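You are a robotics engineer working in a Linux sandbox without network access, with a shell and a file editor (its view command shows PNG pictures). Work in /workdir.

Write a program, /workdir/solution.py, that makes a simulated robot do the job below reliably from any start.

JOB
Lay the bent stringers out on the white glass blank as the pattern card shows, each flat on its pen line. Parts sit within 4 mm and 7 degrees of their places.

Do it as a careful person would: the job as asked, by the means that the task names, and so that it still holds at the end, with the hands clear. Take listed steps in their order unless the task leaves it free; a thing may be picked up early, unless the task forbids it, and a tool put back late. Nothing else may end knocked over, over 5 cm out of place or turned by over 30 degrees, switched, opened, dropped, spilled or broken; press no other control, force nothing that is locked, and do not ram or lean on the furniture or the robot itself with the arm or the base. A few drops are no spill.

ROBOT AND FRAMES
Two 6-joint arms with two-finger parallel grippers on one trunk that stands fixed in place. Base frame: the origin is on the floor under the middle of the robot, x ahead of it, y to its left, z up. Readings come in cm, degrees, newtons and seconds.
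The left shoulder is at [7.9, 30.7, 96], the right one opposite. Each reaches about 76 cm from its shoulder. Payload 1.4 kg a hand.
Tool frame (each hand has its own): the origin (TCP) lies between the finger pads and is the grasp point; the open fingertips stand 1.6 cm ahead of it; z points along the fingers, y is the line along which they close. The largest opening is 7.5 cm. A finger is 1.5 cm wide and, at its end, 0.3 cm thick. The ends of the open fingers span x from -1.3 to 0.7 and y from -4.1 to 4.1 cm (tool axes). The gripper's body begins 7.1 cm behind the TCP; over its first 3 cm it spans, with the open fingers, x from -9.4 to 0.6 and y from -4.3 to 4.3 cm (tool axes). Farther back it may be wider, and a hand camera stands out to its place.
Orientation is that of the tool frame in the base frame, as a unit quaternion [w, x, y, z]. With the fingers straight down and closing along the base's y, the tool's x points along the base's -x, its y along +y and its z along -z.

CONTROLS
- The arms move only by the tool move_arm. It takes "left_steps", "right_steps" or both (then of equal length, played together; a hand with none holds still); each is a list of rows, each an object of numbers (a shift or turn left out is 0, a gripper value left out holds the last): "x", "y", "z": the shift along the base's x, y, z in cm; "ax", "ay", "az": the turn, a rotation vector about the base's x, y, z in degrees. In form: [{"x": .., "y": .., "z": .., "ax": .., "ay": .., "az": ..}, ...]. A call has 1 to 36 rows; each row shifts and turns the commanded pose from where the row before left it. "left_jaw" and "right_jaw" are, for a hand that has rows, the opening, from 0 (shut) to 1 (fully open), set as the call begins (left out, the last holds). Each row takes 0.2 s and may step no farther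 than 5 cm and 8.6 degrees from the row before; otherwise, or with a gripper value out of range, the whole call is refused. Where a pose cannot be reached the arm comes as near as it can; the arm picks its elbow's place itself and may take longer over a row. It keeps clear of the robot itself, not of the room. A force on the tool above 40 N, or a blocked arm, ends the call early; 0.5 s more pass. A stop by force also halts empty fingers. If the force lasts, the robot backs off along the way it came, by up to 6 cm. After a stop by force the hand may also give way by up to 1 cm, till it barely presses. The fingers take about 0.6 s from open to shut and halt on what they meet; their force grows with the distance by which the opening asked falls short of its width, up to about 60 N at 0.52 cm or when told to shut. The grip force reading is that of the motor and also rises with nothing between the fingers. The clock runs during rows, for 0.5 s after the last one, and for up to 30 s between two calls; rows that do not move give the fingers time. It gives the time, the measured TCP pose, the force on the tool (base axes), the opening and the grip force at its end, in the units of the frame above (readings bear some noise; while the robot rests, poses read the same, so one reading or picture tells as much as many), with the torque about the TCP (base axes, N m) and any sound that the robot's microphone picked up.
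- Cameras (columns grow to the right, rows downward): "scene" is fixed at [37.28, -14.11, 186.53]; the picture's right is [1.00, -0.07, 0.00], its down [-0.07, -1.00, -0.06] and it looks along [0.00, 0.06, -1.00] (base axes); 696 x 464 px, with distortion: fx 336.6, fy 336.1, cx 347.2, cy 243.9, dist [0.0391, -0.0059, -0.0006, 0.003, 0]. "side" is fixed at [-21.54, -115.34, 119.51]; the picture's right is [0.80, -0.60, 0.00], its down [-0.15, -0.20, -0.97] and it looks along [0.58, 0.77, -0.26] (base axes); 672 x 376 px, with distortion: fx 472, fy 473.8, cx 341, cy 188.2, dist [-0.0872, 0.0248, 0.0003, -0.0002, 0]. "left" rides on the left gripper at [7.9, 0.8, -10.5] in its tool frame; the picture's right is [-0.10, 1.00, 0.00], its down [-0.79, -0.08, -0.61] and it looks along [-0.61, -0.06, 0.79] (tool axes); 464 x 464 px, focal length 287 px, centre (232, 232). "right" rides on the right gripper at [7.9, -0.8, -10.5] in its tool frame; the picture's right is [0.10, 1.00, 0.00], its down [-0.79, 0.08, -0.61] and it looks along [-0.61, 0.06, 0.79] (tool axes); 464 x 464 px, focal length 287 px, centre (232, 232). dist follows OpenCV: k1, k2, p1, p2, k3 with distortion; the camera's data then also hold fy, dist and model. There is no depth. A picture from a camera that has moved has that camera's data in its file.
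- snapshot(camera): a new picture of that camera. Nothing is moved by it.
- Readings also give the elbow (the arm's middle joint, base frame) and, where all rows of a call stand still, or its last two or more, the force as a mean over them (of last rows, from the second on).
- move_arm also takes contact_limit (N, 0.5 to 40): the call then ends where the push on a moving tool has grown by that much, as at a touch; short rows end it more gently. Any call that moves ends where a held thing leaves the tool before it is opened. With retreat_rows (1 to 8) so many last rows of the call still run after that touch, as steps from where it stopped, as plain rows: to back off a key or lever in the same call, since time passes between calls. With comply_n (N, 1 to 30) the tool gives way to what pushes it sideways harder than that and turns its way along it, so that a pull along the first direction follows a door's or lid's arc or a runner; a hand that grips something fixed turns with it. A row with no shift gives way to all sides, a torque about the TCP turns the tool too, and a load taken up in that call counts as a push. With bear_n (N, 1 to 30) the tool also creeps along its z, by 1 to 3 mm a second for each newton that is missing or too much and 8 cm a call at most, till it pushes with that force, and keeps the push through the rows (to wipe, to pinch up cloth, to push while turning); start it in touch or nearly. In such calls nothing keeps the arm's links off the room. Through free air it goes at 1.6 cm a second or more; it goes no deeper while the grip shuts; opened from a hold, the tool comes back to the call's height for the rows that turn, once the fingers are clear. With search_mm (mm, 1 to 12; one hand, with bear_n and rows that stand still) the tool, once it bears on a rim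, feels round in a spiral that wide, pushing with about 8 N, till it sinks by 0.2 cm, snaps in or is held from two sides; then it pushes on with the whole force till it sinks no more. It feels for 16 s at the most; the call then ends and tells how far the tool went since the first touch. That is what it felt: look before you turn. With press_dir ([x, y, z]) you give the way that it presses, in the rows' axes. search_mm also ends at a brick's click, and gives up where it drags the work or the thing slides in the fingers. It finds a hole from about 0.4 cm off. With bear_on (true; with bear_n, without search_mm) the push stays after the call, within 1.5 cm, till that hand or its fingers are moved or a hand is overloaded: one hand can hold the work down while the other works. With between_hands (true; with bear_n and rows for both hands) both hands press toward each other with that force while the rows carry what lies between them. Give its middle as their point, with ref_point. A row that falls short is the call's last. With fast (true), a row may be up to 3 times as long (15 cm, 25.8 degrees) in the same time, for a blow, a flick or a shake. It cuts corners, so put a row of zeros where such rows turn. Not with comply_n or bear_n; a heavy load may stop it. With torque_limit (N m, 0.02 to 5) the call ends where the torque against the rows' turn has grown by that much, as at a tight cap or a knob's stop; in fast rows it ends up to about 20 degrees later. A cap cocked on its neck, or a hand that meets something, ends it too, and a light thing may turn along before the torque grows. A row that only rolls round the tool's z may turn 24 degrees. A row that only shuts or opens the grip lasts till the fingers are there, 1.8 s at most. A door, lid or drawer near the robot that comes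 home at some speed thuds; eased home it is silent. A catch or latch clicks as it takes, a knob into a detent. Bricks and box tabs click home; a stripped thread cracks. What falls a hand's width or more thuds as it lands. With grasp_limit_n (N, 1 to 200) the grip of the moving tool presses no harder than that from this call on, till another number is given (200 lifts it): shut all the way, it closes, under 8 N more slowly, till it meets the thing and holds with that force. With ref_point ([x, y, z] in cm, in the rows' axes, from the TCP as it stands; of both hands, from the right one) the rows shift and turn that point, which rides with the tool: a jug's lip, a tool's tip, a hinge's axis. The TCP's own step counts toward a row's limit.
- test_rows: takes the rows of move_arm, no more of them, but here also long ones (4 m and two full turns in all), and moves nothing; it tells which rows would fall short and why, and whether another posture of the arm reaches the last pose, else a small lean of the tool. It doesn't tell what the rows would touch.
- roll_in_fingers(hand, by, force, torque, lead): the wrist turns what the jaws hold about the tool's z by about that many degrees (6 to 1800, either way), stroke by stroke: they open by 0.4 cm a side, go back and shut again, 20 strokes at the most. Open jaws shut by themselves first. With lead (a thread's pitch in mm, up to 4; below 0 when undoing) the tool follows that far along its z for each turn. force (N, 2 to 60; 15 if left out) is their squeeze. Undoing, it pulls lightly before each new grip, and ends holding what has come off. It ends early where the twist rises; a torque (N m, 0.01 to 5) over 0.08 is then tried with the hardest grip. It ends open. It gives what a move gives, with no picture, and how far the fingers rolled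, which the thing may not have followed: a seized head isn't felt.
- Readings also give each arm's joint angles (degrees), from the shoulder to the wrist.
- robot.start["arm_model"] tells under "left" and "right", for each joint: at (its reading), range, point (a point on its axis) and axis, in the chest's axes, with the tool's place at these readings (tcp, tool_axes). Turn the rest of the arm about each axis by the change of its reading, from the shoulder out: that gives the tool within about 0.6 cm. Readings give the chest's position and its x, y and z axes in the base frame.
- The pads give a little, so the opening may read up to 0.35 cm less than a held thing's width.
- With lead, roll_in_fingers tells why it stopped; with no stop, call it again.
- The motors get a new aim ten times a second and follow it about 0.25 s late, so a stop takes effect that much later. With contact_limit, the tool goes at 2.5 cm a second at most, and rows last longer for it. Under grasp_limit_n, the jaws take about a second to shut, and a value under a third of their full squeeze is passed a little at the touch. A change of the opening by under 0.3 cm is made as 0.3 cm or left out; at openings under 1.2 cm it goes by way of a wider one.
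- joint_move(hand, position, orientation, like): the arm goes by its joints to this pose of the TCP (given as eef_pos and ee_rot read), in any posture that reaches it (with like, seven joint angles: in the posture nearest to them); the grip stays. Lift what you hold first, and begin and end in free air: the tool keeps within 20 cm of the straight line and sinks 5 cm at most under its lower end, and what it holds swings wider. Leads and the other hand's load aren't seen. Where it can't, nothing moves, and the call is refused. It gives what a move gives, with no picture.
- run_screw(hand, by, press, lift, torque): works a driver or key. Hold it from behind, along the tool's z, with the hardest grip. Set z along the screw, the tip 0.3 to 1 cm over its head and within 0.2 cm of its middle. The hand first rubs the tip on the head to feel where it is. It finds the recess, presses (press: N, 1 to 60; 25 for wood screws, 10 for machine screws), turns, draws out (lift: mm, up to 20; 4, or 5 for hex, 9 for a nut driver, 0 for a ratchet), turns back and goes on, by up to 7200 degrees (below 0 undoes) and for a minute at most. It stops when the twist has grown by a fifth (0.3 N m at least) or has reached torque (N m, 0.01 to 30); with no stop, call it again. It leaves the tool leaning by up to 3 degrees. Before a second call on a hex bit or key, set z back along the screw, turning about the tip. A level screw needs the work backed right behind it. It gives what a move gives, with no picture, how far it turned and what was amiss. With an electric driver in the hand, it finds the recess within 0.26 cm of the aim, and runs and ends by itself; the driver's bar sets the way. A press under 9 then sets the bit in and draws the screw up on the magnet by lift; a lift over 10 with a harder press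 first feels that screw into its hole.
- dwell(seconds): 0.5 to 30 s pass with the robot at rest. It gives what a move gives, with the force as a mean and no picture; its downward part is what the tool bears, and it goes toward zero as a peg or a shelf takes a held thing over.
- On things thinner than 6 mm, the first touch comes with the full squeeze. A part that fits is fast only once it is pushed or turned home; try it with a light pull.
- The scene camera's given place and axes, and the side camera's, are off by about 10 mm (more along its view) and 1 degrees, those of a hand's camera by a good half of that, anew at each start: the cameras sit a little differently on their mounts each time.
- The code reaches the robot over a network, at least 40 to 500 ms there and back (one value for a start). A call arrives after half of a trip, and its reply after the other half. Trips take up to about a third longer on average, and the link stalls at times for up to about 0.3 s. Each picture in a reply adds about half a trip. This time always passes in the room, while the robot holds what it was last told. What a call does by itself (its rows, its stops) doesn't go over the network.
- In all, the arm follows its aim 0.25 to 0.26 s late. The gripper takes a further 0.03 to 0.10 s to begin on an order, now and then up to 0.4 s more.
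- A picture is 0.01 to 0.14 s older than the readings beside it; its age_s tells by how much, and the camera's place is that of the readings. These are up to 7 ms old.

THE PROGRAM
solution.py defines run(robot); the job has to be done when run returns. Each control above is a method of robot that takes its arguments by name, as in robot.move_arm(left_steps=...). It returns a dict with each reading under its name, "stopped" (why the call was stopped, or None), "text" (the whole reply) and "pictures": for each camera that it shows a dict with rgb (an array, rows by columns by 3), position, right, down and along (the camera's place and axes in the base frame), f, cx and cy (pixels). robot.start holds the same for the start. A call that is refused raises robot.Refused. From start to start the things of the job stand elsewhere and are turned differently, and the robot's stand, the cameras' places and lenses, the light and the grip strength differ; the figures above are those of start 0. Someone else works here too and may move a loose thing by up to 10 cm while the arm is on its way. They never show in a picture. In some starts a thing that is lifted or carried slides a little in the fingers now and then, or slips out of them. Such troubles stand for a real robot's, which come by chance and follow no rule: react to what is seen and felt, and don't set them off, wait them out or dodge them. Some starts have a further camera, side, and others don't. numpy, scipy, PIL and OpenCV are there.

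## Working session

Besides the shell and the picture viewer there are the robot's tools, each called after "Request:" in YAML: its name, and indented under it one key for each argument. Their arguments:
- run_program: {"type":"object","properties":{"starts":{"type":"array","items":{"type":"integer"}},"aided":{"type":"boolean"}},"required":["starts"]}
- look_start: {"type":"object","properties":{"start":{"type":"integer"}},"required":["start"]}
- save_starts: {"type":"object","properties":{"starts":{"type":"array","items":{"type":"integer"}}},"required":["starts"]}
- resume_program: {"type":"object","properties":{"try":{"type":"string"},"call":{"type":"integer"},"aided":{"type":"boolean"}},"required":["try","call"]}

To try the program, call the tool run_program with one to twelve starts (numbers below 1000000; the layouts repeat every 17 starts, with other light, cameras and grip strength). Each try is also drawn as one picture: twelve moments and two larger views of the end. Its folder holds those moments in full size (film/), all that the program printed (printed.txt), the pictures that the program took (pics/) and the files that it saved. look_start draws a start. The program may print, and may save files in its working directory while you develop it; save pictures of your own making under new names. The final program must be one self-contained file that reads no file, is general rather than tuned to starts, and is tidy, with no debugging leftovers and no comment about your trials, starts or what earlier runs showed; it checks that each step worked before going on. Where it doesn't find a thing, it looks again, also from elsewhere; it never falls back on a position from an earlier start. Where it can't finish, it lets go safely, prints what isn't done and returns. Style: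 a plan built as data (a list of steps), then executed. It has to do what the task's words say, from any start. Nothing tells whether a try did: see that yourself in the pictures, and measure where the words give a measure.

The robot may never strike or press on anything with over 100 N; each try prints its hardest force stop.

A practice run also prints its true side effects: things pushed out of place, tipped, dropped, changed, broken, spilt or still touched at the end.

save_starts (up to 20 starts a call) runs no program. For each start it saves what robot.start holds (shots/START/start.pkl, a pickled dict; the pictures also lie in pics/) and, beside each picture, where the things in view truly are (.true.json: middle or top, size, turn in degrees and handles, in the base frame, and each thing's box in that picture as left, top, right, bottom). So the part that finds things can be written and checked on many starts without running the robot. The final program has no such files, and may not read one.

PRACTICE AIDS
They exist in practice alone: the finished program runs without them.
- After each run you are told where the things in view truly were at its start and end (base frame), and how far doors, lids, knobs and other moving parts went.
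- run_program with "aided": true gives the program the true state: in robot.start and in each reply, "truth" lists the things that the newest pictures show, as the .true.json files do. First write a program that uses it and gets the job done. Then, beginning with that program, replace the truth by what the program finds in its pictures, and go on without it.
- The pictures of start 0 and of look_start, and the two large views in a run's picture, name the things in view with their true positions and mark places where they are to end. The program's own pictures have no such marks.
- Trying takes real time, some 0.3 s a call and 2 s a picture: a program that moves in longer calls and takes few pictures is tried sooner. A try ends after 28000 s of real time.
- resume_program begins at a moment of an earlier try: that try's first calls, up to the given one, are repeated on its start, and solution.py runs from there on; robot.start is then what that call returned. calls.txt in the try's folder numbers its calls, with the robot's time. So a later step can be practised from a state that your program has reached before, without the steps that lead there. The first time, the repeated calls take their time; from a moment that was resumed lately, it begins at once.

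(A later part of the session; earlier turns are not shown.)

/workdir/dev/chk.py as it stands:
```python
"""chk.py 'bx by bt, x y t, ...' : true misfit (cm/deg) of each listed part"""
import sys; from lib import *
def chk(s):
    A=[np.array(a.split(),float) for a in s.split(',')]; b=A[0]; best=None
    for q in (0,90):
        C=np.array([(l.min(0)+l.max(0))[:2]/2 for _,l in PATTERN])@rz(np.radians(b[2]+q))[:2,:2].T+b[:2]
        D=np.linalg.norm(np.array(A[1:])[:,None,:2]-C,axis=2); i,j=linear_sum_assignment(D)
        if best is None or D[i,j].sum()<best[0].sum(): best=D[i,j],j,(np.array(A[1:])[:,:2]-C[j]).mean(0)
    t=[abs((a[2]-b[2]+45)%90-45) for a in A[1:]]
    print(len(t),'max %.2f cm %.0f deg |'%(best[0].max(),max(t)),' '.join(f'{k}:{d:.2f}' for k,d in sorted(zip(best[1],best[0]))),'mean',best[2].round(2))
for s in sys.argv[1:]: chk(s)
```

View /workdir/dev/m.png

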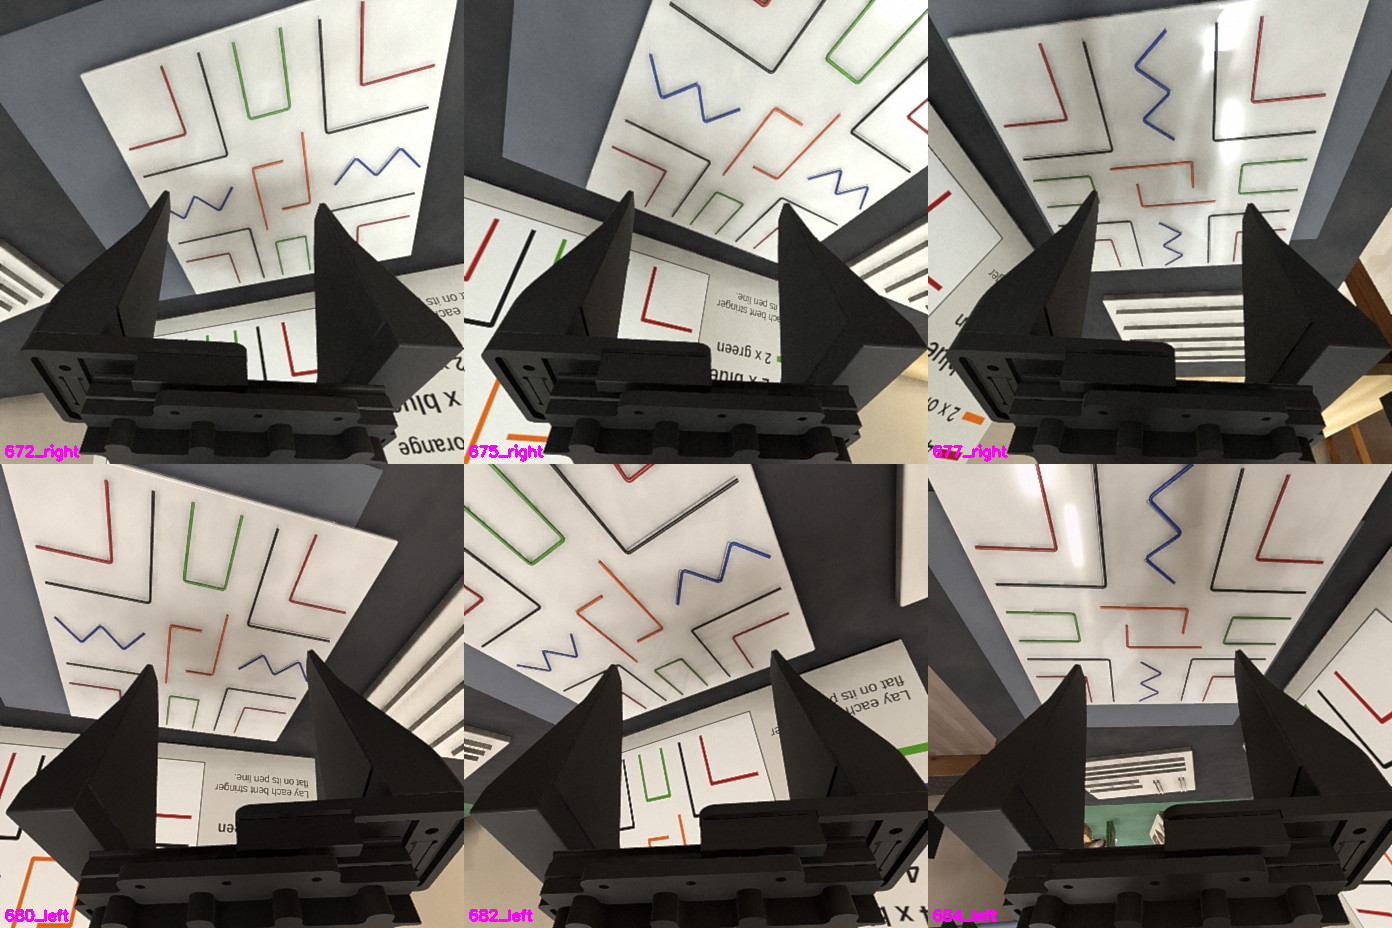

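Request:
run_program:
  starts: [101,102,107,110,111,112]

```text
start 101: the program ran to its end; ended at 856 s after 409 calls; force stops 0; side effects: none; picture: runs/040_start101/film.png
truly, at the start (base frame, cm): white glass blank middle [35.9, -8.6, 74.5], turned 87.0 degrees; long corner stringer middle [42.6, 11.7, 75.1], turned 60.0 degrees; long corner stringer middle [24.0, -3.4, 74.5], turned 75.0 degrees; long corner stringer middle [32.4, 12.7, 75.1], turned -14.0 degrees; long corner stringer middle [46.9, 26.0, 75.8], turned -58.0 degrees; hook stringer middle [30.6, 17.8, 75.8], turned -103.0 degrees; hook stringer middle [38.4, 16.0, 75.8], turned -103.0 degrees; short corner stringer middle [35.9, -20.6, 75.1], turned -10.0 degrees; short corner stringer middle [38.1, -21.8, 74.5], turned 0.0 degrees; short corner stringer middle [41.3, -49.0, 75.1], turned -144.0 degrees; short corner stringer middle [47.1, -32.4, 75.8], turned -51.0 degrees; square loop stringer middle [30.1, -26.7, 74.9], turned -163.0 degrees; square loop stringer middle [49.9, -46.4, 74.8], turned -4.0 degrees; zigzag stringer middle [41.8, -43.5, 75.8], turned -96.0 degrees; zigzag stringer middle [46.6, -44.0, 75.8], turned -96.0 degrees; ribbed cooling slab middle [37.8, 23.2, 74.8], turned -103.0 degrees
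truly, at the end (base frame, cm): white glass blank middle [35.9, -8.6, 74.5], turned 87.0 degrees; long corner stringer middle [28.5, -15.1, 74.9], turned 176.0 degrees; long corner stringer middle [29.5, -1.1, 74.9], turned 86.0 degrees; long corner stringer middle [42.5, -16.0, 74.9], turned -94.0 degrees; long corner stringer middle [43.3, -2.1, 74.9], turned -4.0 degrees; hook stringer middle [35.0, -7.8, 74.9], turned 177.0 degrees; hook stringer middle [36.8, -9.5, 74.9], turned -3.0 degrees; short corner stringer middle [27.4, -16.3, 74.9], turned 176.0 degrees; short corner stringer middle [44.7, -0.9, 74.9], turned -4.0 degrees; short corner stringer middle [43.7, -17.2, 74.9], turned -93.0 degrees; short corner stringer middle [28.3, 0.1, 74.9], turned 86.0 degrees; square loop stringer middle [27.8, -8.1, 74.9], turned 176.0 degrees; square loop stringer middle [44.2, -9.1, 74.9], turned -3.0 degrees; zigzag stringer middle [36.4, -1.3, 74.9], turned 87.0 degrees; zigzag stringer middle [35.5, -15.8, 74.9], turned -94.0 degrees; matchbox middle [33.0, 60.0, 74.9], turned -20.0 degrees

start 102: the program ran to its end; ended at 935 s after 526 calls; force stops 0; side effects: none; picture: runs/040_start102/film.png
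truly, at the start (base frame, cm): white glass blank middle [46.6, -11.2, 74.5], turned 168.0 degrees; long corner stringer middle [40.3, 14.1, 75.8], turned 152.0 degrees; long corner stringer middle [36.9, 15.8, 75.3], turned 2.0 degrees; long corner stringer middle [65.5, 16.4, 74.1], turned -91.0 degrees; long corner stringer middle [54.9, 21.6, 75.8], turned -40.0 degrees; hook stringer middle [41.8, 8.9, 75.8], turned -85.0 degrees; hook stringer middle [49.7, 9.5, 75.8], turned -85.0 degrees; short corner stringer middle [53.4, -39.0, 75.9], turned 149.0 degrees; short corner stringer middle [50.1, -46.2, 75.1], turned -160.0 degrees; short corner stringer middle [52.3, -46.4, 75.6], turned -117.0 degrees; short corner stringer middle [56.8, -40.2, 75.8], turned -62.0 degrees; square loop stringer middle [53.8, -22.9, 74.9], turned 54.0 degrees; square loop stringer middle [49.1, -37.6, 75.8], turned 134.0 degrees; zigzag stringer middle [49.4, -50.0, 75.8], turned -107.0 degrees; zigzag stringer middle [53.9, -51.4, 75.8], turned -107.0 degrees; matchbox middle [43.0, 55.0, 74.9], turned -20.0 degrees
truly, at the end (base frame, cm): white glass blank middle [46.6, -11.2, 74.5], turned 168.0 degrees; long corner stringer middle [41.2, -2.9, 74.9], turned 77.0 degrees; long corner stringer middle [52.0, -19.5, 74.9], turned -102.0 degrees; long corner stringer middle [38.3, -16.7, 74.9], turned 169.0 degrees; long corner stringer middle [54.9, -5.7, 74.9], turned -11.0 degrees; hook stringer middle [45.6, -12.0, 74.9], turned -102.0 degrees; hook stringer middle [47.6, -10.4, 74.9], turned 77.0 degrees; short corner stringer middle [37.0, -17.7, 74.9], turned 168.0 degrees; short corner stringer middle [52.9, -20.9, 74.9], turned -102.0 degrees; short corner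 stringer middle [40.2, -1.5, 74.9], turned 78.0 degrees; short corner stringer middle [56.5, -5.0, 74.9], turned -12.0 degrees; square loop stringer middle [48.4, -3.2, 74.9], turned 78.0 degrees; square loop stringer middle [45.0, -19.2, 74.9], turned -102.0 degrees; zigzag stringer middle [39.7, -9.8, 74.9], turned 168.0 degrees; zigzag stringer middle [53.8, -12.6, 74.9], turned -12.0 degrees; matchbox middle [43.0, 55.0, 74.9], turned -20.0 degrees

start 107: the program ran to its end; ended at 773 s after 462 calls; force stops 1, the hardest at 40 N; side effects: none; picture: runs/040_start107/film.png
truly, at the start (base frame, cm): white glass blank middle [43.5, -2.5, 74.5], turned -90.0 degrees; long corner stringer middle [32.1, 21.0, 76.2], turned -6.0 degrees; long corner stringer middle [41.5, 10.8, 75.0], turned 170.0 degrees; long corner stringer middle [39.6, 5.8, 74.6], turned 172.0 degrees; long corner stringer middle [49.4, 28.5, 75.8], turned -57.0 degrees; hook stringer middle [33.1, 20.2, 75.8], turned -102.0 degrees; hook stringer middle [40.9, 18.5, 75.8], turned -102.0 degrees; short corner stringer middle [29.6, -11.1, 74.2], turned -75.0 degrees; short corner stringer middle [35.6, -7.6, 75.0], turned -31.0 degrees; short corner stringer middle [49.8, -26.7, 75.8], turned 9.0 degrees; short corner stringer middle [49.2, -26.2, 75.8], turned -38.0 degrees; square loop stringer middle [49.7, -8.2, 74.9], turned -156.0 degrees; square loop stringer middle [35.8, -11.5, 74.9], turned 6.0 degrees; zigzag stringer middle [46.4, -38.3, 75.8], turned -83.0 degrees; zigzag stringer middle [51.2, -37.7, 75.8], turned -83.0 degrees; ribbed cooling slab middle [42.4, -33.7, 74.8], turned -83.0 degrees
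truly, at the end (base frame, cm): white glass blank middle [43.5, -2.5, 74.5], turned -90.0 degrees; long corner stringer middle [50.5, -9.6, 74.9], turned -90.0 degrees; long corner stringer middle [36.6, 4.5, 74.9], turned 90.0 degrees; long corner stringer middle [36.6, -9.4, 74.9], turned -179.0 degrees; long corner stringer middle [50.5, 4.4, 74.9], turned 0.0 degrees; hook stringer middle [44.2, -3.3, 74.9], turned 0.0 degrees; hook stringer middle [42.7, -1.7, 74.9], turned 180.0 degrees; short corner stringer middle [51.7, 5.5, 74.9], turned 0.0 degrees; short corner stringer middle [35.5, 5.8, 74.9], turned 90.0 degrees; short corner stringer middle [35.3, -10.7, 74.9], turned 179.0 degrees; short corner stringer middle [51.6, -10.7, 74.9], turned -90.0 degrees; square loop stringer middle [35.4, -2.6, 74.9], turned 180.0 degrees; square loop stringer middle [51.7, -2.6, 74.9], turned 0.0 degrees; zigzag stringer middle [43.5, -9.7, 74.9], turned -91.0 degrees; zigzag stringer middle [43.5, 4.7, 74.9], turned 90.0 degrees; matchbox middle [38.0, 65.0, 74.9], turned -20.0 degrees
Trouble: the arm stopped: stopped in row 1 (right hand): the force on the tool passed its limit at 40 N (the readings are from after the stop); the commanded pose is now the measured one
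Trouble: the fingers do not hold the red stringer; they are 0.59 cm apart

start 110: the program ran to its end; ended at 1317 s after 749 calls; force stops 1, the hardest at 40 N; side effects: none; picture: runs/040_start110/film.png
truly, at the start (base frame, cm): white glass blank middle [32.2, -12.6, 74.8], turned -64.0 degrees; long corner stringer middle [37.9, 6.1, 75.0], turned 63.0 degrees; long corner stringer middle [37.9, 3.1, 74.7], turned 170.0 degrees; long corner stringer middle [40.8, 20.7, 75.8], turned -45.0 degrees; hook stringer middle [26.7, 9.1, 75.8], turned -90.0 degrees; hook stringer middle [34.7, 9.1, 75.8], turned -90.0 degrees; short corner stringer middle [26.6, -50.1, 75.1], turned -28.0 degrees; short corner stringer middle [40.6, -40.1, 76.0], turned -47.0 degrees; short corner stringer middle [38.9, -35.8, 75.8], turned -28.0 degrees; square loop stringer middle [28.9, -52.0, 75.5], turned -69.0 degrees; zigzag stringer middle [38.2, -48.1, 75.8], turned -73.0 degrees; zigzag stringer middle [42.8, -46.7, 75.8], turned -73.0 degrees; ribbed cooling slab middle [33.4, -44.3, 74.8], turned -73.0 degrees; ribbed cooling slab middle [32.5, 16.0, 74.8], turned -90.0 degrees; pattern card middle [56.7, -12.5, 88.3], turned -90.0 degrees
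truly, at the end (base frame, cm): white glass blank middle [32.6, -13.7, 74.5], turned -65.0 degrees; long corner stringer middle [41.8, -17.0, 74.9], turned -66.0 degrees; long corner stringer middle [29.2, -23.1, 74.9], turned -155.0 degrees; long corner stringer middle [23.4, -10.3, 74.9], turned 115.0 degrees; long corner stringer middle [35.9, -4.5, 74.9], turned 25.0 degrees; hook stringer middle [31.4, -13.3, 74.9], turned -155.0 degrees; hook stringer middle [33.7, -14.0, 74.9], turned 25.0 degrees; short corner stringer middle [21.6, -9.8, 74.9], turned 115.0 degrees; short corner stringer middle [43.3, -17.5, 74.9], turned -65.0 degrees; short corner stringer middle [36.5, -2.8, 74.9], turned 26.0 degrees; short corner stringer middle [28.5, -24.6, 74.9], turned -155.0 degrees; square loop stringer middle [25.4, -17.1, 74.9], turned -155.0 degrees; square loop stringer middle [39.9, -10.4, 74.9], turned 25.0 degrees; zigzag stringer middle [29.6, -7.1, 74.9], turned 114.0 degrees; zigzag stringer middle [35.7, -20.3, 74.9], turned -65.0 degrees; matchbox middle [28.0, 55.0, 74.9], turned -20.0 degrees
Trouble: the arm stopped: stopped in row 1 (right hand): the force on the tool passed its limit at 40 N (the readings are from after the stop); the commanded pose is now the measured one

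start 111: the program ran to its end; ended at 1196 s after 683 calls; force stops 2, the hardest at 40 N; side effects: none; picture: runs/040_start111/film.png
truly, at the start (base frame, cm): white glass blank middle [38.9, -17.0, 74.6], turned 1.0 degrees; long corner stringer middle [55.8, 21.1, 74.9], turned -33.0 degrees; long corner stringer middle [45.9, -15.8, 75.1], turned -74.0 degrees; long corner stringer middle [50.6, 18.5, 75.8], turned -56.0 degrees; hook stringer middle [34.4, 10.0, 75.8], turned -101.0 degrees; hook stringer middle [42.3, 8.4, 75.8], turned -101.0 degrees; short corner stringer middle [51.9, -15.1, 74.3], turned 60.0 degrees; short corner stringer middle [52.7, -12.4, 74.3], turned 5.0 degrees; short corner stringer middle [47.0, -3.7, 74.3], turned 26.0 degrees; short corner stringer middle [53.0, -36.7, 75.8], turned -43.0 degrees; square loop stringer middle [33.5, -32.6, 74.6], turned -149.0 degrees; square loop stringer middle [41.8, -31.3, 74.8], turned 127.0 degrees; zigzag stringer middle [49.1, -48.4, 75.8], turned -88.0 degrees; zigzag stringer middle [53.9, -48.3, 75.8], turned -88.0 degrees; ribbed cooling slab middle [41.5, 15.6, 74.8], turned -101.0 degrees; ribbed cooling slab middle [45.5, -43.5, 74.8], turned -88.0 degrees
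truly, at the end (base frame, cm): white glass blank middle [38.7, -17.7, 74.5], turned 3.0 degrees; long corner stringer middle [46.0, -24.1, 74.9], turned -86.0 degrees; long corner stringer middle [45.2, -10.4, 74.9], turned 94.0 degrees; long corner stringer middle [32.0, -25.2, 74.9], turned -177.0 degrees; long corner stringer middle [31.1, -11.2, 74.9], turned 93.0 degrees; hook stringer middle [39.3, -16.7, 74.9], turned 94.0 degrees; hook stringer middle [37.7, -18.6, 74.9], turned -86.0 degrees; short corner stringer middle [30.9, -26.2, 74.9], turned -177.0 degrees; short corner stringer middle [47.3, -25.4, 74.9], turned 3.0 degrees; short corner stringer middle [46.6, -8.9, 74.9], turned 3.0 degrees; short corner stringer middle [30.0, -10.0, 74.9], turned 94.0 degrees; square loop stringer middle [39.1, -25.7, 74.9], turned -87.0 degrees; square loop stringer middle [38.1, -9.8, 74.9], turned 94.0 degrees; zigzag stringer middle [31.5, -18.2, 74.9], turned -177.0 degrees; zigzag stringer middle [46.0, -17.4, 74.9], turned 2.0 degrees; yellow pane middle [29.0, 67.5, 80.2], turned -180.0 degrees
Trouble: the arm stopped: stopped in row 1 (right hand): the force on the tool passed its limit at 40 N (the readings are from after the stop); the commanded pose is now the measured one
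Trouble: the arm stopped: stopped in row 1 (right hand): the force on the tool passed its limit at 40 N (the readings are from after the stop); the commanded pose is now the measured one
Trouble: the blank is not where it was

start 112: the program ran to its end; ended at 1023 s after 574 calls; force stops 0; side effects: none; picture: runs/040_start112/film.png
truly, at the start (base frame, cm): white glass blank middle [42.8, -11.5, 74.7], turned -18.0 degrees; long corner stringer middle [47.2, 2.3, 74.2], turned 2.0 degrees; long corner stringer middle [46.3, -5.4, 75.2], turned 151.0 degrees; long corner stringer middle [37.9, 6.4, 74.1], turned 40.0 degrees; long corner stringer middle [53.2, 21.9, 75.8], turned -47.0 degrees; hook stringer middle [38.8, 10.7, 75.8], turned -91.0 degrees; hook stringer middle [46.8, 10.5, 75.8], turned -91.0 degrees; short corner stringer middle [52.8, -57.1, 74.1], turned -108.0 degrees; short corner stringer middle [39.6, -29.0, 74.9], turned 119.0 degrees; short corner stringer middle [34.3, -22.6, 74.2], turned 11.0 degrees; short corner stringer middle [51.1, -33.2, 75.8], turned -47.0 degrees; square loop stringer middle [31.6, -49.9, 74.6], turned -140.0 degrees; zigzag stringer middle [46.6, -44.7, 75.8], turned -92.0 degrees; zigzag stringer middle [51.4, -44.8, 75.8], turned -92.0 degrees; ribbed cooling slab middle [44.7, 17.4, 74.8], turned -92.0 degrees; ribbed cooling slab middle [43.2, -39.6, 74.8], turned -92.0 degrees
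truly, at the end (base frame, cm): white glass blank middle [42.4, -11.7, 74.5], turned -19.0 degrees; long corner stringer middle [51.5, -7.2, 74.9], turned -19.0 degrees; long corner stringer middle [33.6, -15.8, 74.9], turned 161.0 degrees; long corner stringer middle [46.9, -20.6, 74.9], turned -109.0 degrees; long corner stringer middle [38.2, -2.8, 74.9], turned 71.0 degrees; hook stringer middle [41.5, -12.2, 74.9], turned -108.0 degrees; hook stringer middle [43.4, -11.2, 74.9], turned 71.0 degrees; short corner stringer middle [32.0, -16.6, 74.9], turned 160.0 degrees; short corner stringer middle [52.8, -6.5, 74.9], turned -19.0 degrees; short corner stringer middle [37.4, -1.2, 74.9], turned 71.0 degrees; short corner stringer middle [47.4, -22.1, 74.9], turned -109.0 degrees; square loop stringer middle [39.8, -19.5, 74.9], turned -109.0 degrees; square loop stringer middle [45.0, -4.0, 74.9], turned 70.0 degrees; zigzag stringer middle [49.3, -14.0, 74.9], turned -20.0 degrees; zigzag stringer middle [35.7, -9.2, 74.9], turned 160.0 degrees; yellow pane middle [34.0, 67.5, 80.2], turned -180.0 degrees
```

```bash
cd /workdir/dev; export OMP_NUM_THREADS=1 OPENBLAS_NUM_THREADS=1
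python3 chk.py "35.9 -8.6 87,28.5 -15.1 176,29.5 -1.1 86,42.5 -16.0 -94,43.3 -2.1 -4,35.0 -7.8 177,36.8 -9.5 -3,27.4 -16.3 176,44.7 -0.9 -4,43.7 -17.2 -93,28.3 0.1 86,27.8 -8.1 176,44.2 -9.1 -3,36.4 -1.3 87,35.5 -15.8 -94" \
"46.6 -11.2 168,41.2 -2.9 77,52.0 -19.5 -102,38.3 -16.7 169,54.9 -5.7 -11,45.6 -12.0 -102,47.6 -10.4 77,37.0 -17.7 168,52.9 -20.9 -102,40.2 -1.5 78,56.5 -5.0 -12,48.4 -3.2 78,45.0 -19.2 -102,39.7 -9.8 168,53.8 -12.6 -12" \
"43.5 -2.5 -90,50.5 -9.6 -90,36.6 4.5 90,36.6 -9.4 -179,50.5 4.4 0,44.2 -3.3 0,42.7 -1.7 180,51.7 5.5 0,35.5 5.8 90,35.3 -10.7 179,51.6 -10.7 -90,35.4 -2.6 180,51.7 -2.6 0,43.5 -9.7 -91,43.5 4.7 90" \
"32.6 -13.7 -65,41.8 -17.0 -66,29.2 -23.1 -155,23.4 -10.3 115,35.9 -4.5 25,31.4 -13.3 -155,33.7 -14.0 25,21.6 -9.8 115,43.3 -17.5 -65,36.5 -2.8 26,28.5 -24.6 -155,25.4 -17.1 -155,39.9 -10.4 25,29.6 -7.1 114,35.7 -20.3 -65" \
"38.7 -17.7 3,46.0 -24.1 -86,45.2 -10.4 94,32.0 -25.2 -177,31.1 -11.2 93,39.3 -16.7 94,37.7 -18.6 -86,30.9 -26.2 -177,47.3 -25.4 3,46.6 -8.9 3,30.0 -10.0 94,39.1 -25.7 -87,38.1 -9.8 94,31.5 -18.2 -177,46.0 -17.4 2" \
"42.4 -11.7 -19,51.5 -7.2 -19,33.6 -15.8 161,46.9 -20.6 -109,38.2 -2.8 71,41.5 -12.2 -108,43.4 -11.2 71,32.0 -16.6 160,52.8 -6.5 -19,37.4 -1.2 71,47.4 -22.1 -109,39.8 -19.5 -109,45.0 -4.0 70,49.3 -14.0 -20,35.7 -9.2 160"
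cat p5_arm.py
```

```text
14 max 0.27 cm 1 deg | 0:0.27 1:0.18 2:0.13 3:0.13 4:0.05 5:0.04 6:0.13 7:0.19 8:0.08 9:0.07 10:0.03 11:0.22 12:0.06 13:0.17 mean [0.07 0.01]
14 max 0.22 cm 1 deg | 0:0.11 1:0.22 2:0.01 3:0.03 4:0.11 5:0.21 6:0.01 7:0.09 8:0.11 9:0.09 10:0.18 11:0.14 12:0.09 13:0.17 mean [ 0.05 -0.02]
14 max 0.22 cm 1 deg | 0:0.10 1:0.10 2:0.10 3:0.20 4:0.10 5:0.22 6:0.14 7:0.00 8:0.14 9:0.10 10:0.00 11:0.10 12:0.20 13:0.00 mean [ 0.02 -0.03]
14 max 0.26 cm 1 deg | 0:0.13 1:0.26 2:0.13 3:0.07 4:0.10 5:0.12 6:0.10 7:0.13 8:0.13 9:0.07 10:0.09 11:0.14 12:0.07 13:0.09 mean [-0.04 -0.  ]
14 max 0.27 cm 1 deg | 0:0.14 1:0.23 2:0.27 3:0.10 4:0.16 5:0.12 6:0.23 7:0.06 8:0.26 9:0.25 10:0.12 11:0.09 12:0.16 13:0.13 mean [-0.07 -0.  ]
14 max 0.26 cm 1 deg | 0:0.26 1:0.12 2:0.14 3:0.11 4:0.26 5:0.19 6:0.16 7:0.09 8:0.06 9:0.17 10:0.19 11:0.15 12:0.10 13:0.10 mean [0.06 0.06]


# -------------------------------------------------------------------- arms

TOUCH = 9.0
CAMERA_PLACE = np.array([7.9, 0.0, -10.45])


def box_distance(P, low, high):
    return np.linalg.norm(np.maximum(np.maximum(low - P, P - high), 0), axis=-1)


def room(hand, tools, opening, card, load=np.zeros((0, 3))):
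    """For each tool pose, the least distance of the wrist, hand and load from the card, the robot and the table."""
    w = opening / 2
    balls = np.array([[-1.8, w + 1.5, -5.2, 3.0], [-1.8, -w - 1.5, -5.2, 3.0], [-1.8, 2.3, -8.3, 3.0],
                      [-1.8, -2.3, -8.3, 3.0], [-7.0, 2.3, -8.3, 3.0], [-7.0, -2.3, -8.3, 3.0],
                      [8.4, 0.8 * SIDE[hand], -11.3, 2.3], [3.0, 0.0, -12.5, 1.5], [-CRANK, 0.0, -12.5, 3.2],
                      [-CRANK, 0.0, -17.0, 3.5], [-0.8, w + 0.3, -1.8, 1.7], [-0.8, -w - 0.3, -1.8, 1.7],
                      [5.3, 0, -6.5, 0], [2.7, 0, -2.5, 0], *flat(load)])
    a = ik(hand, tools)[0]
    forearm = Rotation.from_euler("ZY", np.c_[a[:, 0], a[:, 1:4].sum(1)]).as_matrix()
    wrist = apply(tools, [(-CRANK, 0, -HAND)]) + np.stack([7.0 * forearm[..., 0], WRIST * forearm[..., 2]], 1)
    centres, radii = np.concatenate([wrist, apply(tools, balls[:, :3])], 1), np.r_[3.9, 4.0, balls[:, 3]]
    on_card = apply(inv(card @ pose(ry(CARD_LEAN))), centres)
    gaps = np.min([box_distance(on_card, (0, -CARD_HALF, -5), (30, CARD_HALF, CARD_HEIGHT)),
                   box_distance(centres, *BEAM), box_distance(abs(centres), *SHOULDER) - SHOULDER_RADIUS,
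                   card[0, 3] + 14.0 - centres[..., 0]], 0)
    return np.minimum((gaps - radii).min(1), (centres[:, :12, 2] - radii[:12]).min(1) - TABLE - 1.0)


def fingertips(opening):
    return np.array([(x, y * (opening / 2 + 0.27), TIP) for x in (-0.55, 0.55) for y in (-1, 1)])


def row(a, b):
    """The move_arm row that leads from pose a to pose b."""
    values = np.r_[b[:3, 3] - a[:3, 3], np.degrees(rotvec(b[:3, :3] @ a[:3, :3].T))]
    return dict(zip(("x", "y", "z", "ax", "ay", "az"), map(float, values)))


def rows_between(a, b, step, turn):
    far, angle = gap(a, b)
    return int(max(far / step, angle / turn)) + 1


def joint_path(hand, a, b):
    """Joint angles on the way from a to b, without a, a row apart."""
    probe = [fk(hand, a + (b - a) * t) for t in np.linspace(0, 1, 9)]
    rows = np.max([np.divide(gap(p, q), (3.3, 7.5)) for p, q in zip(probe, probe[1:])])
    return [a + (b - a) * t for t in np.linspace(0, 1, int(rows * 8) + 2)[1:]]


class Trouble(Exception):
    """A step did not work."""


class FellShort(Trouble):
    """An arm could not follow its rows."""


def play(paths, opening=None, **options):
    """Commands each arm's poses together, a row each."""
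    robot = next(iter(paths)).robot
    if opening is not None:
        options.update({arm.hand + "_jaw": opening / JAW for arm in paths})
    for first in range(0, max(map(len, paths.values())), 36):
        ways = {arm: [arm.command] + path[first:first + 36] for arm, path in paths.items()}
        reply = robot.move_arm(**{arm.hand + "_steps": [row(a, b) for a, b in zip(way, way[1:])]
                                  for arm, way in ways.items()}, **options)
        short = "out of reach" in reply["text"]
        for arm, way in ways.items():
            arm.read(reply)
            arm.command = arm.reading if reply["stopped"] or short else way[-1]
        if reply["stopped"]:
            raise Trouble(f"the arm stopped: {reply['stopped']}")
        if short:
            raise FellShort("the arm fell short of its pose")


def slide(goals, step, still=1, **options):
    """Takes each arm straight to its commanded pose."""
    count = max(rows_between(arm.command, goal, step, 5.0) for arm, goal in goals.items())
    play({arm: [between(arm.command, goal, min(k / count, 1)) for k in range(1, count + still + 1)]
          for arm, goal in goals.items()}, **options)


class Arm:
    """One arm. It is aimed with true tool poses, which the world's model turns into what the joints must read."""

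    CLEAR = TABLE + 4.4

    def __init__(self, robot, world, hand):
        self.robot, self.world, self.hand = robot, world, hand
        self.read(robot.start)
        self.command = self.reading
        self.error, self.load = np.eye(4), np.zeros((0, 3))
        self.rest = pose(rz(0.8 * SIDE[hand]) @ DOWN, (21.0, 46.0 * SIDE[hand], 96.0))

    def read(self, reply):
        self.reading = read_pose(reply, self.hand)
        self.joints = ik(self.hand, self.reading)[0]
        self.opening = reply[self.hand + "_width"]
        self.force = np.array(reply[self.hand + "_contact_force"])

    def tool(self):
        return self.error @ self.world.tool(self.hand, self.joints)

    def aim(self, T):
        return self.world.reading_for(self.hand, inv(self.error) @ T)

    def jaws(self, opening, squeeze=200.0):
        play({self: [self.command] * 2}, opening, grasp_limit_n=squeeze)

    def slide(self, T, step=1.5, **options):
        """Goes straight to a true pose."""
        slide({self: self.aim(T)}, step, **options)

    def nudge(self, T, step=1.0, **options):
        """Changes the command by what the tool lacks of a true pose, so that the joints' friction is made up for."""
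        goal = self.aim(T)
        turn, shift = goal[:3, :3] @ self.reading[:3, :3].T, goal[:3, 3] - self.reading[:3, 3]
        slide({self: pose(turn @ self.command[:3, :3], self.command[:3, 3] + shift)}, step, **options)

    def settle(self, T, tolerance, tries=4):
        """Nudges the tool until it is at a true pose."""
        for _ in range(tries):
            far, angle = gap(self.tool(), T)
            if far < tolerance and angle < 12 * tolerance:
                break
            self.nudge(T)

    def touch_down(self, T):
        """Lowers the fingertips to a true pose, and on or back till they bear lightly on the ground."""
        give = np.clip(math.dist(abs(T[:2, 3]), SHOULDER[0, :2]) ** 2 / 50000, 0.015, 0.05)
        self.nudge(raised(T, -TOUCH * give), 0.6)
        for _ in range(4):
            if abs(self.force[2] - TOUCH) < 4.5 or self.tool()[2, 3] < T[2, 3] - 0.4:
                break
            slide({self: raised(self.command, (self.force[2] - TOUCH) * give)}, 1.0)

    def cleared(self, T, opening=JAW):
        """The pose, raised if need be so that the fingers and their load pass over all that lies on the table."""
        return raised(T, max(0, self.CLEAR - apply(T, np.vstack([fingertips(opening), self.load]))[:, 2].min()))

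    def room(self, tools, opening=JAW):
        return room(self.hand, np.array(tools), opening, self.world.card(), self.load)

    def route(self, goal, opening, skip):
        """Poses on a way that keeps the hand clear of the room, by way of a high pose if need be or if told to skip."""
        a, b = np.clip(ik(self.hand, self.command)[0], *(LIMITS[self.hand] + (0.06, -0.06)).T), ik(self.hand, goal)[0]
        wanted = min(2.5, self.room([self.command, goal], opening).min() - 0.3)
        drawn_in = np.radians([-5, 5, -5, 0])
        ways = [[a, b]] + [[a, np.r_[(a[0] + b[0]) / 2, np.radians(high), 0, (a[5] + b[5]) / 2], b]
                           for high in ((25, 5, -35), (10, 0, -25), (0, 0, -10), (-10, 5, -2))]
        best = None
        for way in ways[skip:] + [[a, np.r_[a[0], drawn_in, a[5]], np.r_[b[0], drawn_in, b[5]], b]]:
            path = [self.cleared(fk(self.hand, q), opening)
                    for p, r in zip(way, way[1:]) for q in joint_path(self.hand, p, r)]
            lack = wanted - self.room(path, opening).min()
            if best is None or lack < best[0]:
                best = lack, path
            if lack <= 0:
                break
        path = [self.command] + best[1] + [goal]
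        return [between(p, q, (k + 1) / n) for p, q in zip(path, path[1:])
                for n in [rows_between(p, q, 4.6, 8.4)] for k in range(n)]

    def travel(self, T, opening=None, onward=None):
        """Goes through free air to a true pose, and from there straight onward to another."""
        if gap(self.cleared(self.tool(), self.opening), self.tool())[0] > 0.6:
            self.slide(self.cleared(self.tool(), self.opening), still=0)
        self.error = np.eye(4)
        ending = [between(self.aim(T), self.aim(T if onward is None else onward), t)
                  for t in ((1, 1) if onward is None else (0, 0.4, 0.8, 1, 1))]
        for skip in (0, 1, 2):
            try:
                play({self: self.route(self.aim(T), opening or self.opening, skip) + ending}, opening)
            except FellShort:
                note("short", self.hand, self.reading[:3, 3], T[:3, 3])
                continue
            if gap(self.reading, ending[-1])[0] < 3:
                return
            self.command = self.reading
        raise FellShort(f"the {self.hand} arm cannot get to its pose")

    def look_pose(self, target, distance, azimuth):
        """A free pose that shows the target, as near as may be to the given distance and direction."""
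        R, in_tool = rz(azimuth) @ LOOK_TURNS, CAMERA_PLACE + distance * LOOK_SCALES * unit([-0.42, 0, 0.91])
        T = poses_of(R, target - (R @ in_tool[..., None])[..., 0])
        sight = np.linspace(target, apply(T, [CAMERA_PLACE])[:, 0], 12)
        free = (self.room(T) > 2.5) & (box_distance(sight, *BEAM).min(0) > 1.5)
        return next(iter(T[free & (ik(self.hand, T)[1] > 0.12) & (T[:, 2, 3] > 81)]), None)

    def picture(self):
        picture = self.robot.snapshot(camera=self.hand)["pictures"][self.hand]
        return hand_view(picture, self.hand, self.opening, self.world.nominal[self.hand])


LOOK_CHOICES = sorted(itertools.product(np.radians(np.arange(-180, 180, 15)), np.radians([0, 10, -10, 20, -20, -30]),
                                        np.radians([0, 12, -12, 24, -24]), (1, 0.85, 1.15)),
                      key=lambda c: abs(c[0]) + 2 * abs(c[1]) + 2.5 * abs(c[2]) + 2 * abs(c[3] - 1))
LOOK_TURNS = np.array([rz(yaw) @ ry(pitch) @ rx(roll) @ DOWN for yaw, pitch, roll, _ in LOOK_CHOICES])
LOOK_SCALES = np.array(LOOK_CHOICES)[:, 3:]
```

```bash
cd /workdir/dev; ls ../runs/040_start107; head -12 ../runs/040_start107/calls.txt; cat ../runs/040_start107/printed.txt; cat dbg.py; grep -l "passed its limit" ../runs/*/printed.txt | wc -l; grep -c "passed its limit" ../runs/0[23]*/printed.txt ../runs/04*/printed.txt | grep -v ":0"
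```

```text
calls.txt
film
film.png
pics
printed.txt
solution.py
1 4.4 s move_arm
2 7.8 s move_arm
3 7.9 s snapshot
4 14.1 s move_arm
5 14.2 s snapshot
6 17.4 s move_arm
7 17.5 s snapshot
8 19.8 s move_arm
9 19.9 s snapshot
10 22.7 s move_arm
11 22.8 s snapshot
12 25.5 s move_arm
Trouble: the arm stopped: stopped in row 1 (right hand): the force on the tool passed its limit at 40 N (the readings are from after the stop); the commanded pose is now the measured one
Trouble: the fingers do not hold the red stringer; they are 0.59 cm apart


# ---- development log
import pickle, time
np.set_printoptions(precision=2,suppress=True,linewidth=200)
_LOG=open('debug.txt','w'); _T0=time.time(); _N=[0]; _VIEWS=[]; _FIT=['']; _REP=[]
_NAMES={'long corner stringer':'black','short corner stringer':'red','hook stringer':'orange','square loop stringer':'green','zigzag stringer':'blue'}
def _w(*a): print(f"[{_N[0]}]",*a,file=_LOG,flush=True)
_print=print
def print(*a,**k):
    if 'file' in k: return _print(*a,**k)
    _w('##',*a); _print(*a,**k)
_vi=View.__init__
def _v(s,p): _vi(s,p); s.jpg=cv2.imencode('.jpg',s.rgb,[1,92])[1]
View.__init__=_v
def _slim(v): return dict(rgb=v.jpg,T=v.T,f=v.f,centre=v.centre,hand=v.hand,opening=v.opening,joints=v.joints,n=_N[0],lines=[])
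def _c(p): return p.T[:3,3].round(1)
def note(tag,*a):
    if tag=='look': _VIEWS.append(_slim(a[0])); _VIEWS[-1]['tag']='look'; _VIEWS[-1]['fit']={'blank':_FIT[0]}; _VIEWS[-1]['slack']=a[0].slack
    elif tag=='locate':
        f=a[1].fit; _FIT[0]=f"{f['blank'][0]}/{f['blank'][1]}"
        for n in MOVABLE:
            mv=gap(_JOB[0].world.pose(n),_JOB[0].world.pose(n,a[1].x))[0]
            if astray(*f[n],40,.6) or mv>.3: _w(f'   weak {n} {f[n][0]}/{f[n][1]} slack {a[0].slack} mv {mv:.1f}')
    elif tag=='check':
        job=a[0]; _w('CHECK',len(job.laid()),' '.join(f'{t}:{m[0]:.2f}/{m[1]:.0f}' for t,p in job.laid().items() for m in [misfit(p,job.line(t))]))
    elif tag=='parts':
        job,views=a; _w('PARTS',len(job.parts),len(views),' '.join(f"{p.kind[:3]}{_c(p)}{p.merit:.2f}" for p in job.parts if not hasattr(p,'_m')))
        for p in job.parts: p._m=p.merit
        if len(views)<13:
            for v in views: _VIEWS.append(_slim(v)); _VIEWS[-1]['tag']='scan'; _VIEWS[-1]['lines']=[p.line() for p in job.parts]
    elif tag=='pick':
        job,m,share,g=a; _VIEWS[-1]['tag']='pick'; _VIEWS[-1]['lines']=[m.part.line()]
        _w(f"PICK v{len(_VIEWS)-1} {m.part.kind} {_c(m.part)} ->{m.goal.target} {m.hand} cost {m.cost:.1f} open {m.opening} pr {m.pressed} z {m.tool[:3,2]} share {share:.2f} moved {g[0]:.2f} {g[1]:.1f} t={time.time()-_T0:.0f}")
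    elif tag=='shut':
        arm,tool=a; _w(f"  shut w {arm.opening:.2f} off {apply(inv(tool),arm.tool()[:3,3])} F {arm.force.round(0)}")
    elif tag=='hover':
        arm,share,off,g,grip=a; _VIEWS[-1]['tag']='hover'; _VIEWS[-1]['lines']=[p.line() for p in _JOB[0].parts]
        _w(f"  hover v{len(_VIEWS)-1} share {share:.2f} off {off} ang {g[1]:.1f} grip {grip[:3,3]} n {grip[:3,2]} F {arm.force.round(0)} sl {_VIEWS[-1]['slack']} {_VIEWS[-1]['fit']['blank']}")
    elif tag=='laid':
        job,m,share=a; _VIEWS[-1]['tag']='laid'; _VIEWS[-1]['lines']=[p.line() for p in job.parts]
        _w(f"  laid v{len(_VIEWS)-1} share {share:.2f}",'' if m.goal.target is None else np.round(misfit(m.part,job.line(m.goal.target)),2),len(job.laid()))
    elif tag=='blank':
        k,B,out,up=a; t=''; rb=_JOB[0].robot
        if 'truth' in rb.start and k.inset:
            T=rb.snapshot(camera='scene')['truth']; T=T if isinstance(T,list) else T['things']; x=[t for t in T if 'blank' in t['name']][0]; t=f"TRUE {x['centre']} {x['yaw']} tilt {x['tilt']}"
        _w('blank',B[:3,3].round(1),f"roll {np.degrees(squared(B)[2,1]):.0f} out {out:.1f}",*[f"| {(-d).round(1)} {np.degrees(rotvec(m.tool()[:3,:3]@k.hold(m,B,0,0)[:3,:3].T)).round(0)} F{m.force.round(0)}" for m,d in zip(k.pitches,k.lacks(B,0))],t)
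    elif tag=='end':
        job=a[0]; _w('END',len(job.laid()),job.world.pose('blank')[:3,3],f"t={time.time()-_T0:.0f}")
    else: _w(tag,*a)
    if tag in ('STEP','end') and _JOB[0].blank is not None:
        import copy; j=copy.copy(_JOB[0]); j.robot=None; j.arms={}; j.held=None; j.relief=None; w=j.world=copy.copy(j.world); w.tips={}
        try: pickle.dump(dict(world={k:({n:vars(t) for n,t in v.items()} if k=='things' else v) for k,v in vars(w).items()},parts=[vars(p) for p in j.parts],job={k:v for k,v in vars(j).items() if k not in ('world','parts')}),open(f'job_{_N[0]}.pkl','wb'))
        except Exception as e: _w('nopickle',e)
_JOB=[None]; _init=Job.__init__
def _i(self,robot): _JOB[0]=self; _init(self,robot)
Job.__init__=_i
class _R:
    def __init__(s,r): s._r=r; s.start=r.start; s.Refused=r.Refused
    def __getattr__(s,k):
        f=getattr(s._r,k)
        def g(**o):
            _N[0]+=1; r=f(**o)
            _REP.append((k,o,{q:({c:{x:y for x,y in p.items() if x!='rgb'} for c,p in v.items()} if q=='pictures' else v) for q,v in r.items()},{h:m.command for h,m in _JOB[0].arms.items()}))
            return r
        return g
_run=run
def run(robot):
    for h in SIDE:
        if h not in robot.start['pictures']: robot.start['pictures'][h]=robot.snapshot(camera=h)['pictures'][h]
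    try: _run(_R(robot))
    finally:
        pickle.dump(_VIEWS,open('views.pkl','wb')); pickle.dump((robot.start,_REP),open('replies.pkl','wb'))
        j=_JOB[0]; pickle.dump(dict(parts=[(p.kind,p.T) for p in j.parts],x=j.world.x,blank=j.world.pose('blank')),open('end.pkl','wb'))
26
../runs/024_start42/printed.txt:2
../runs/025_start50/printed.txt:1
../runs/026_start43/printed.txt:2
../runs/027_start34/printed.txt:1
../runs/027_start36/printed.txt:1
../runs/028_start51/printed.txt:1
../runs/028_start57/printed.txt:1
../runs/029_start61/printed.txt:1
../runs/029_start62/printed.txt:1
../runs/031_start72/printed.txt:1
../runs/032_start79/printed.txt:1
../runs/033_start77/printed.txt:1
../runs/035_start93/printed.txt:1
../runs/035_start95/printed.txt:1
../runs/036_start94/printed.txt:1
../runs/037_start10/printed.txt:2
../runs/039_start104/printed.txt:1
../runs/040_start107/printed.txt:1
../runs/040_start110/printed.txt:1
../runs/040_start111/printed.txt:2
```

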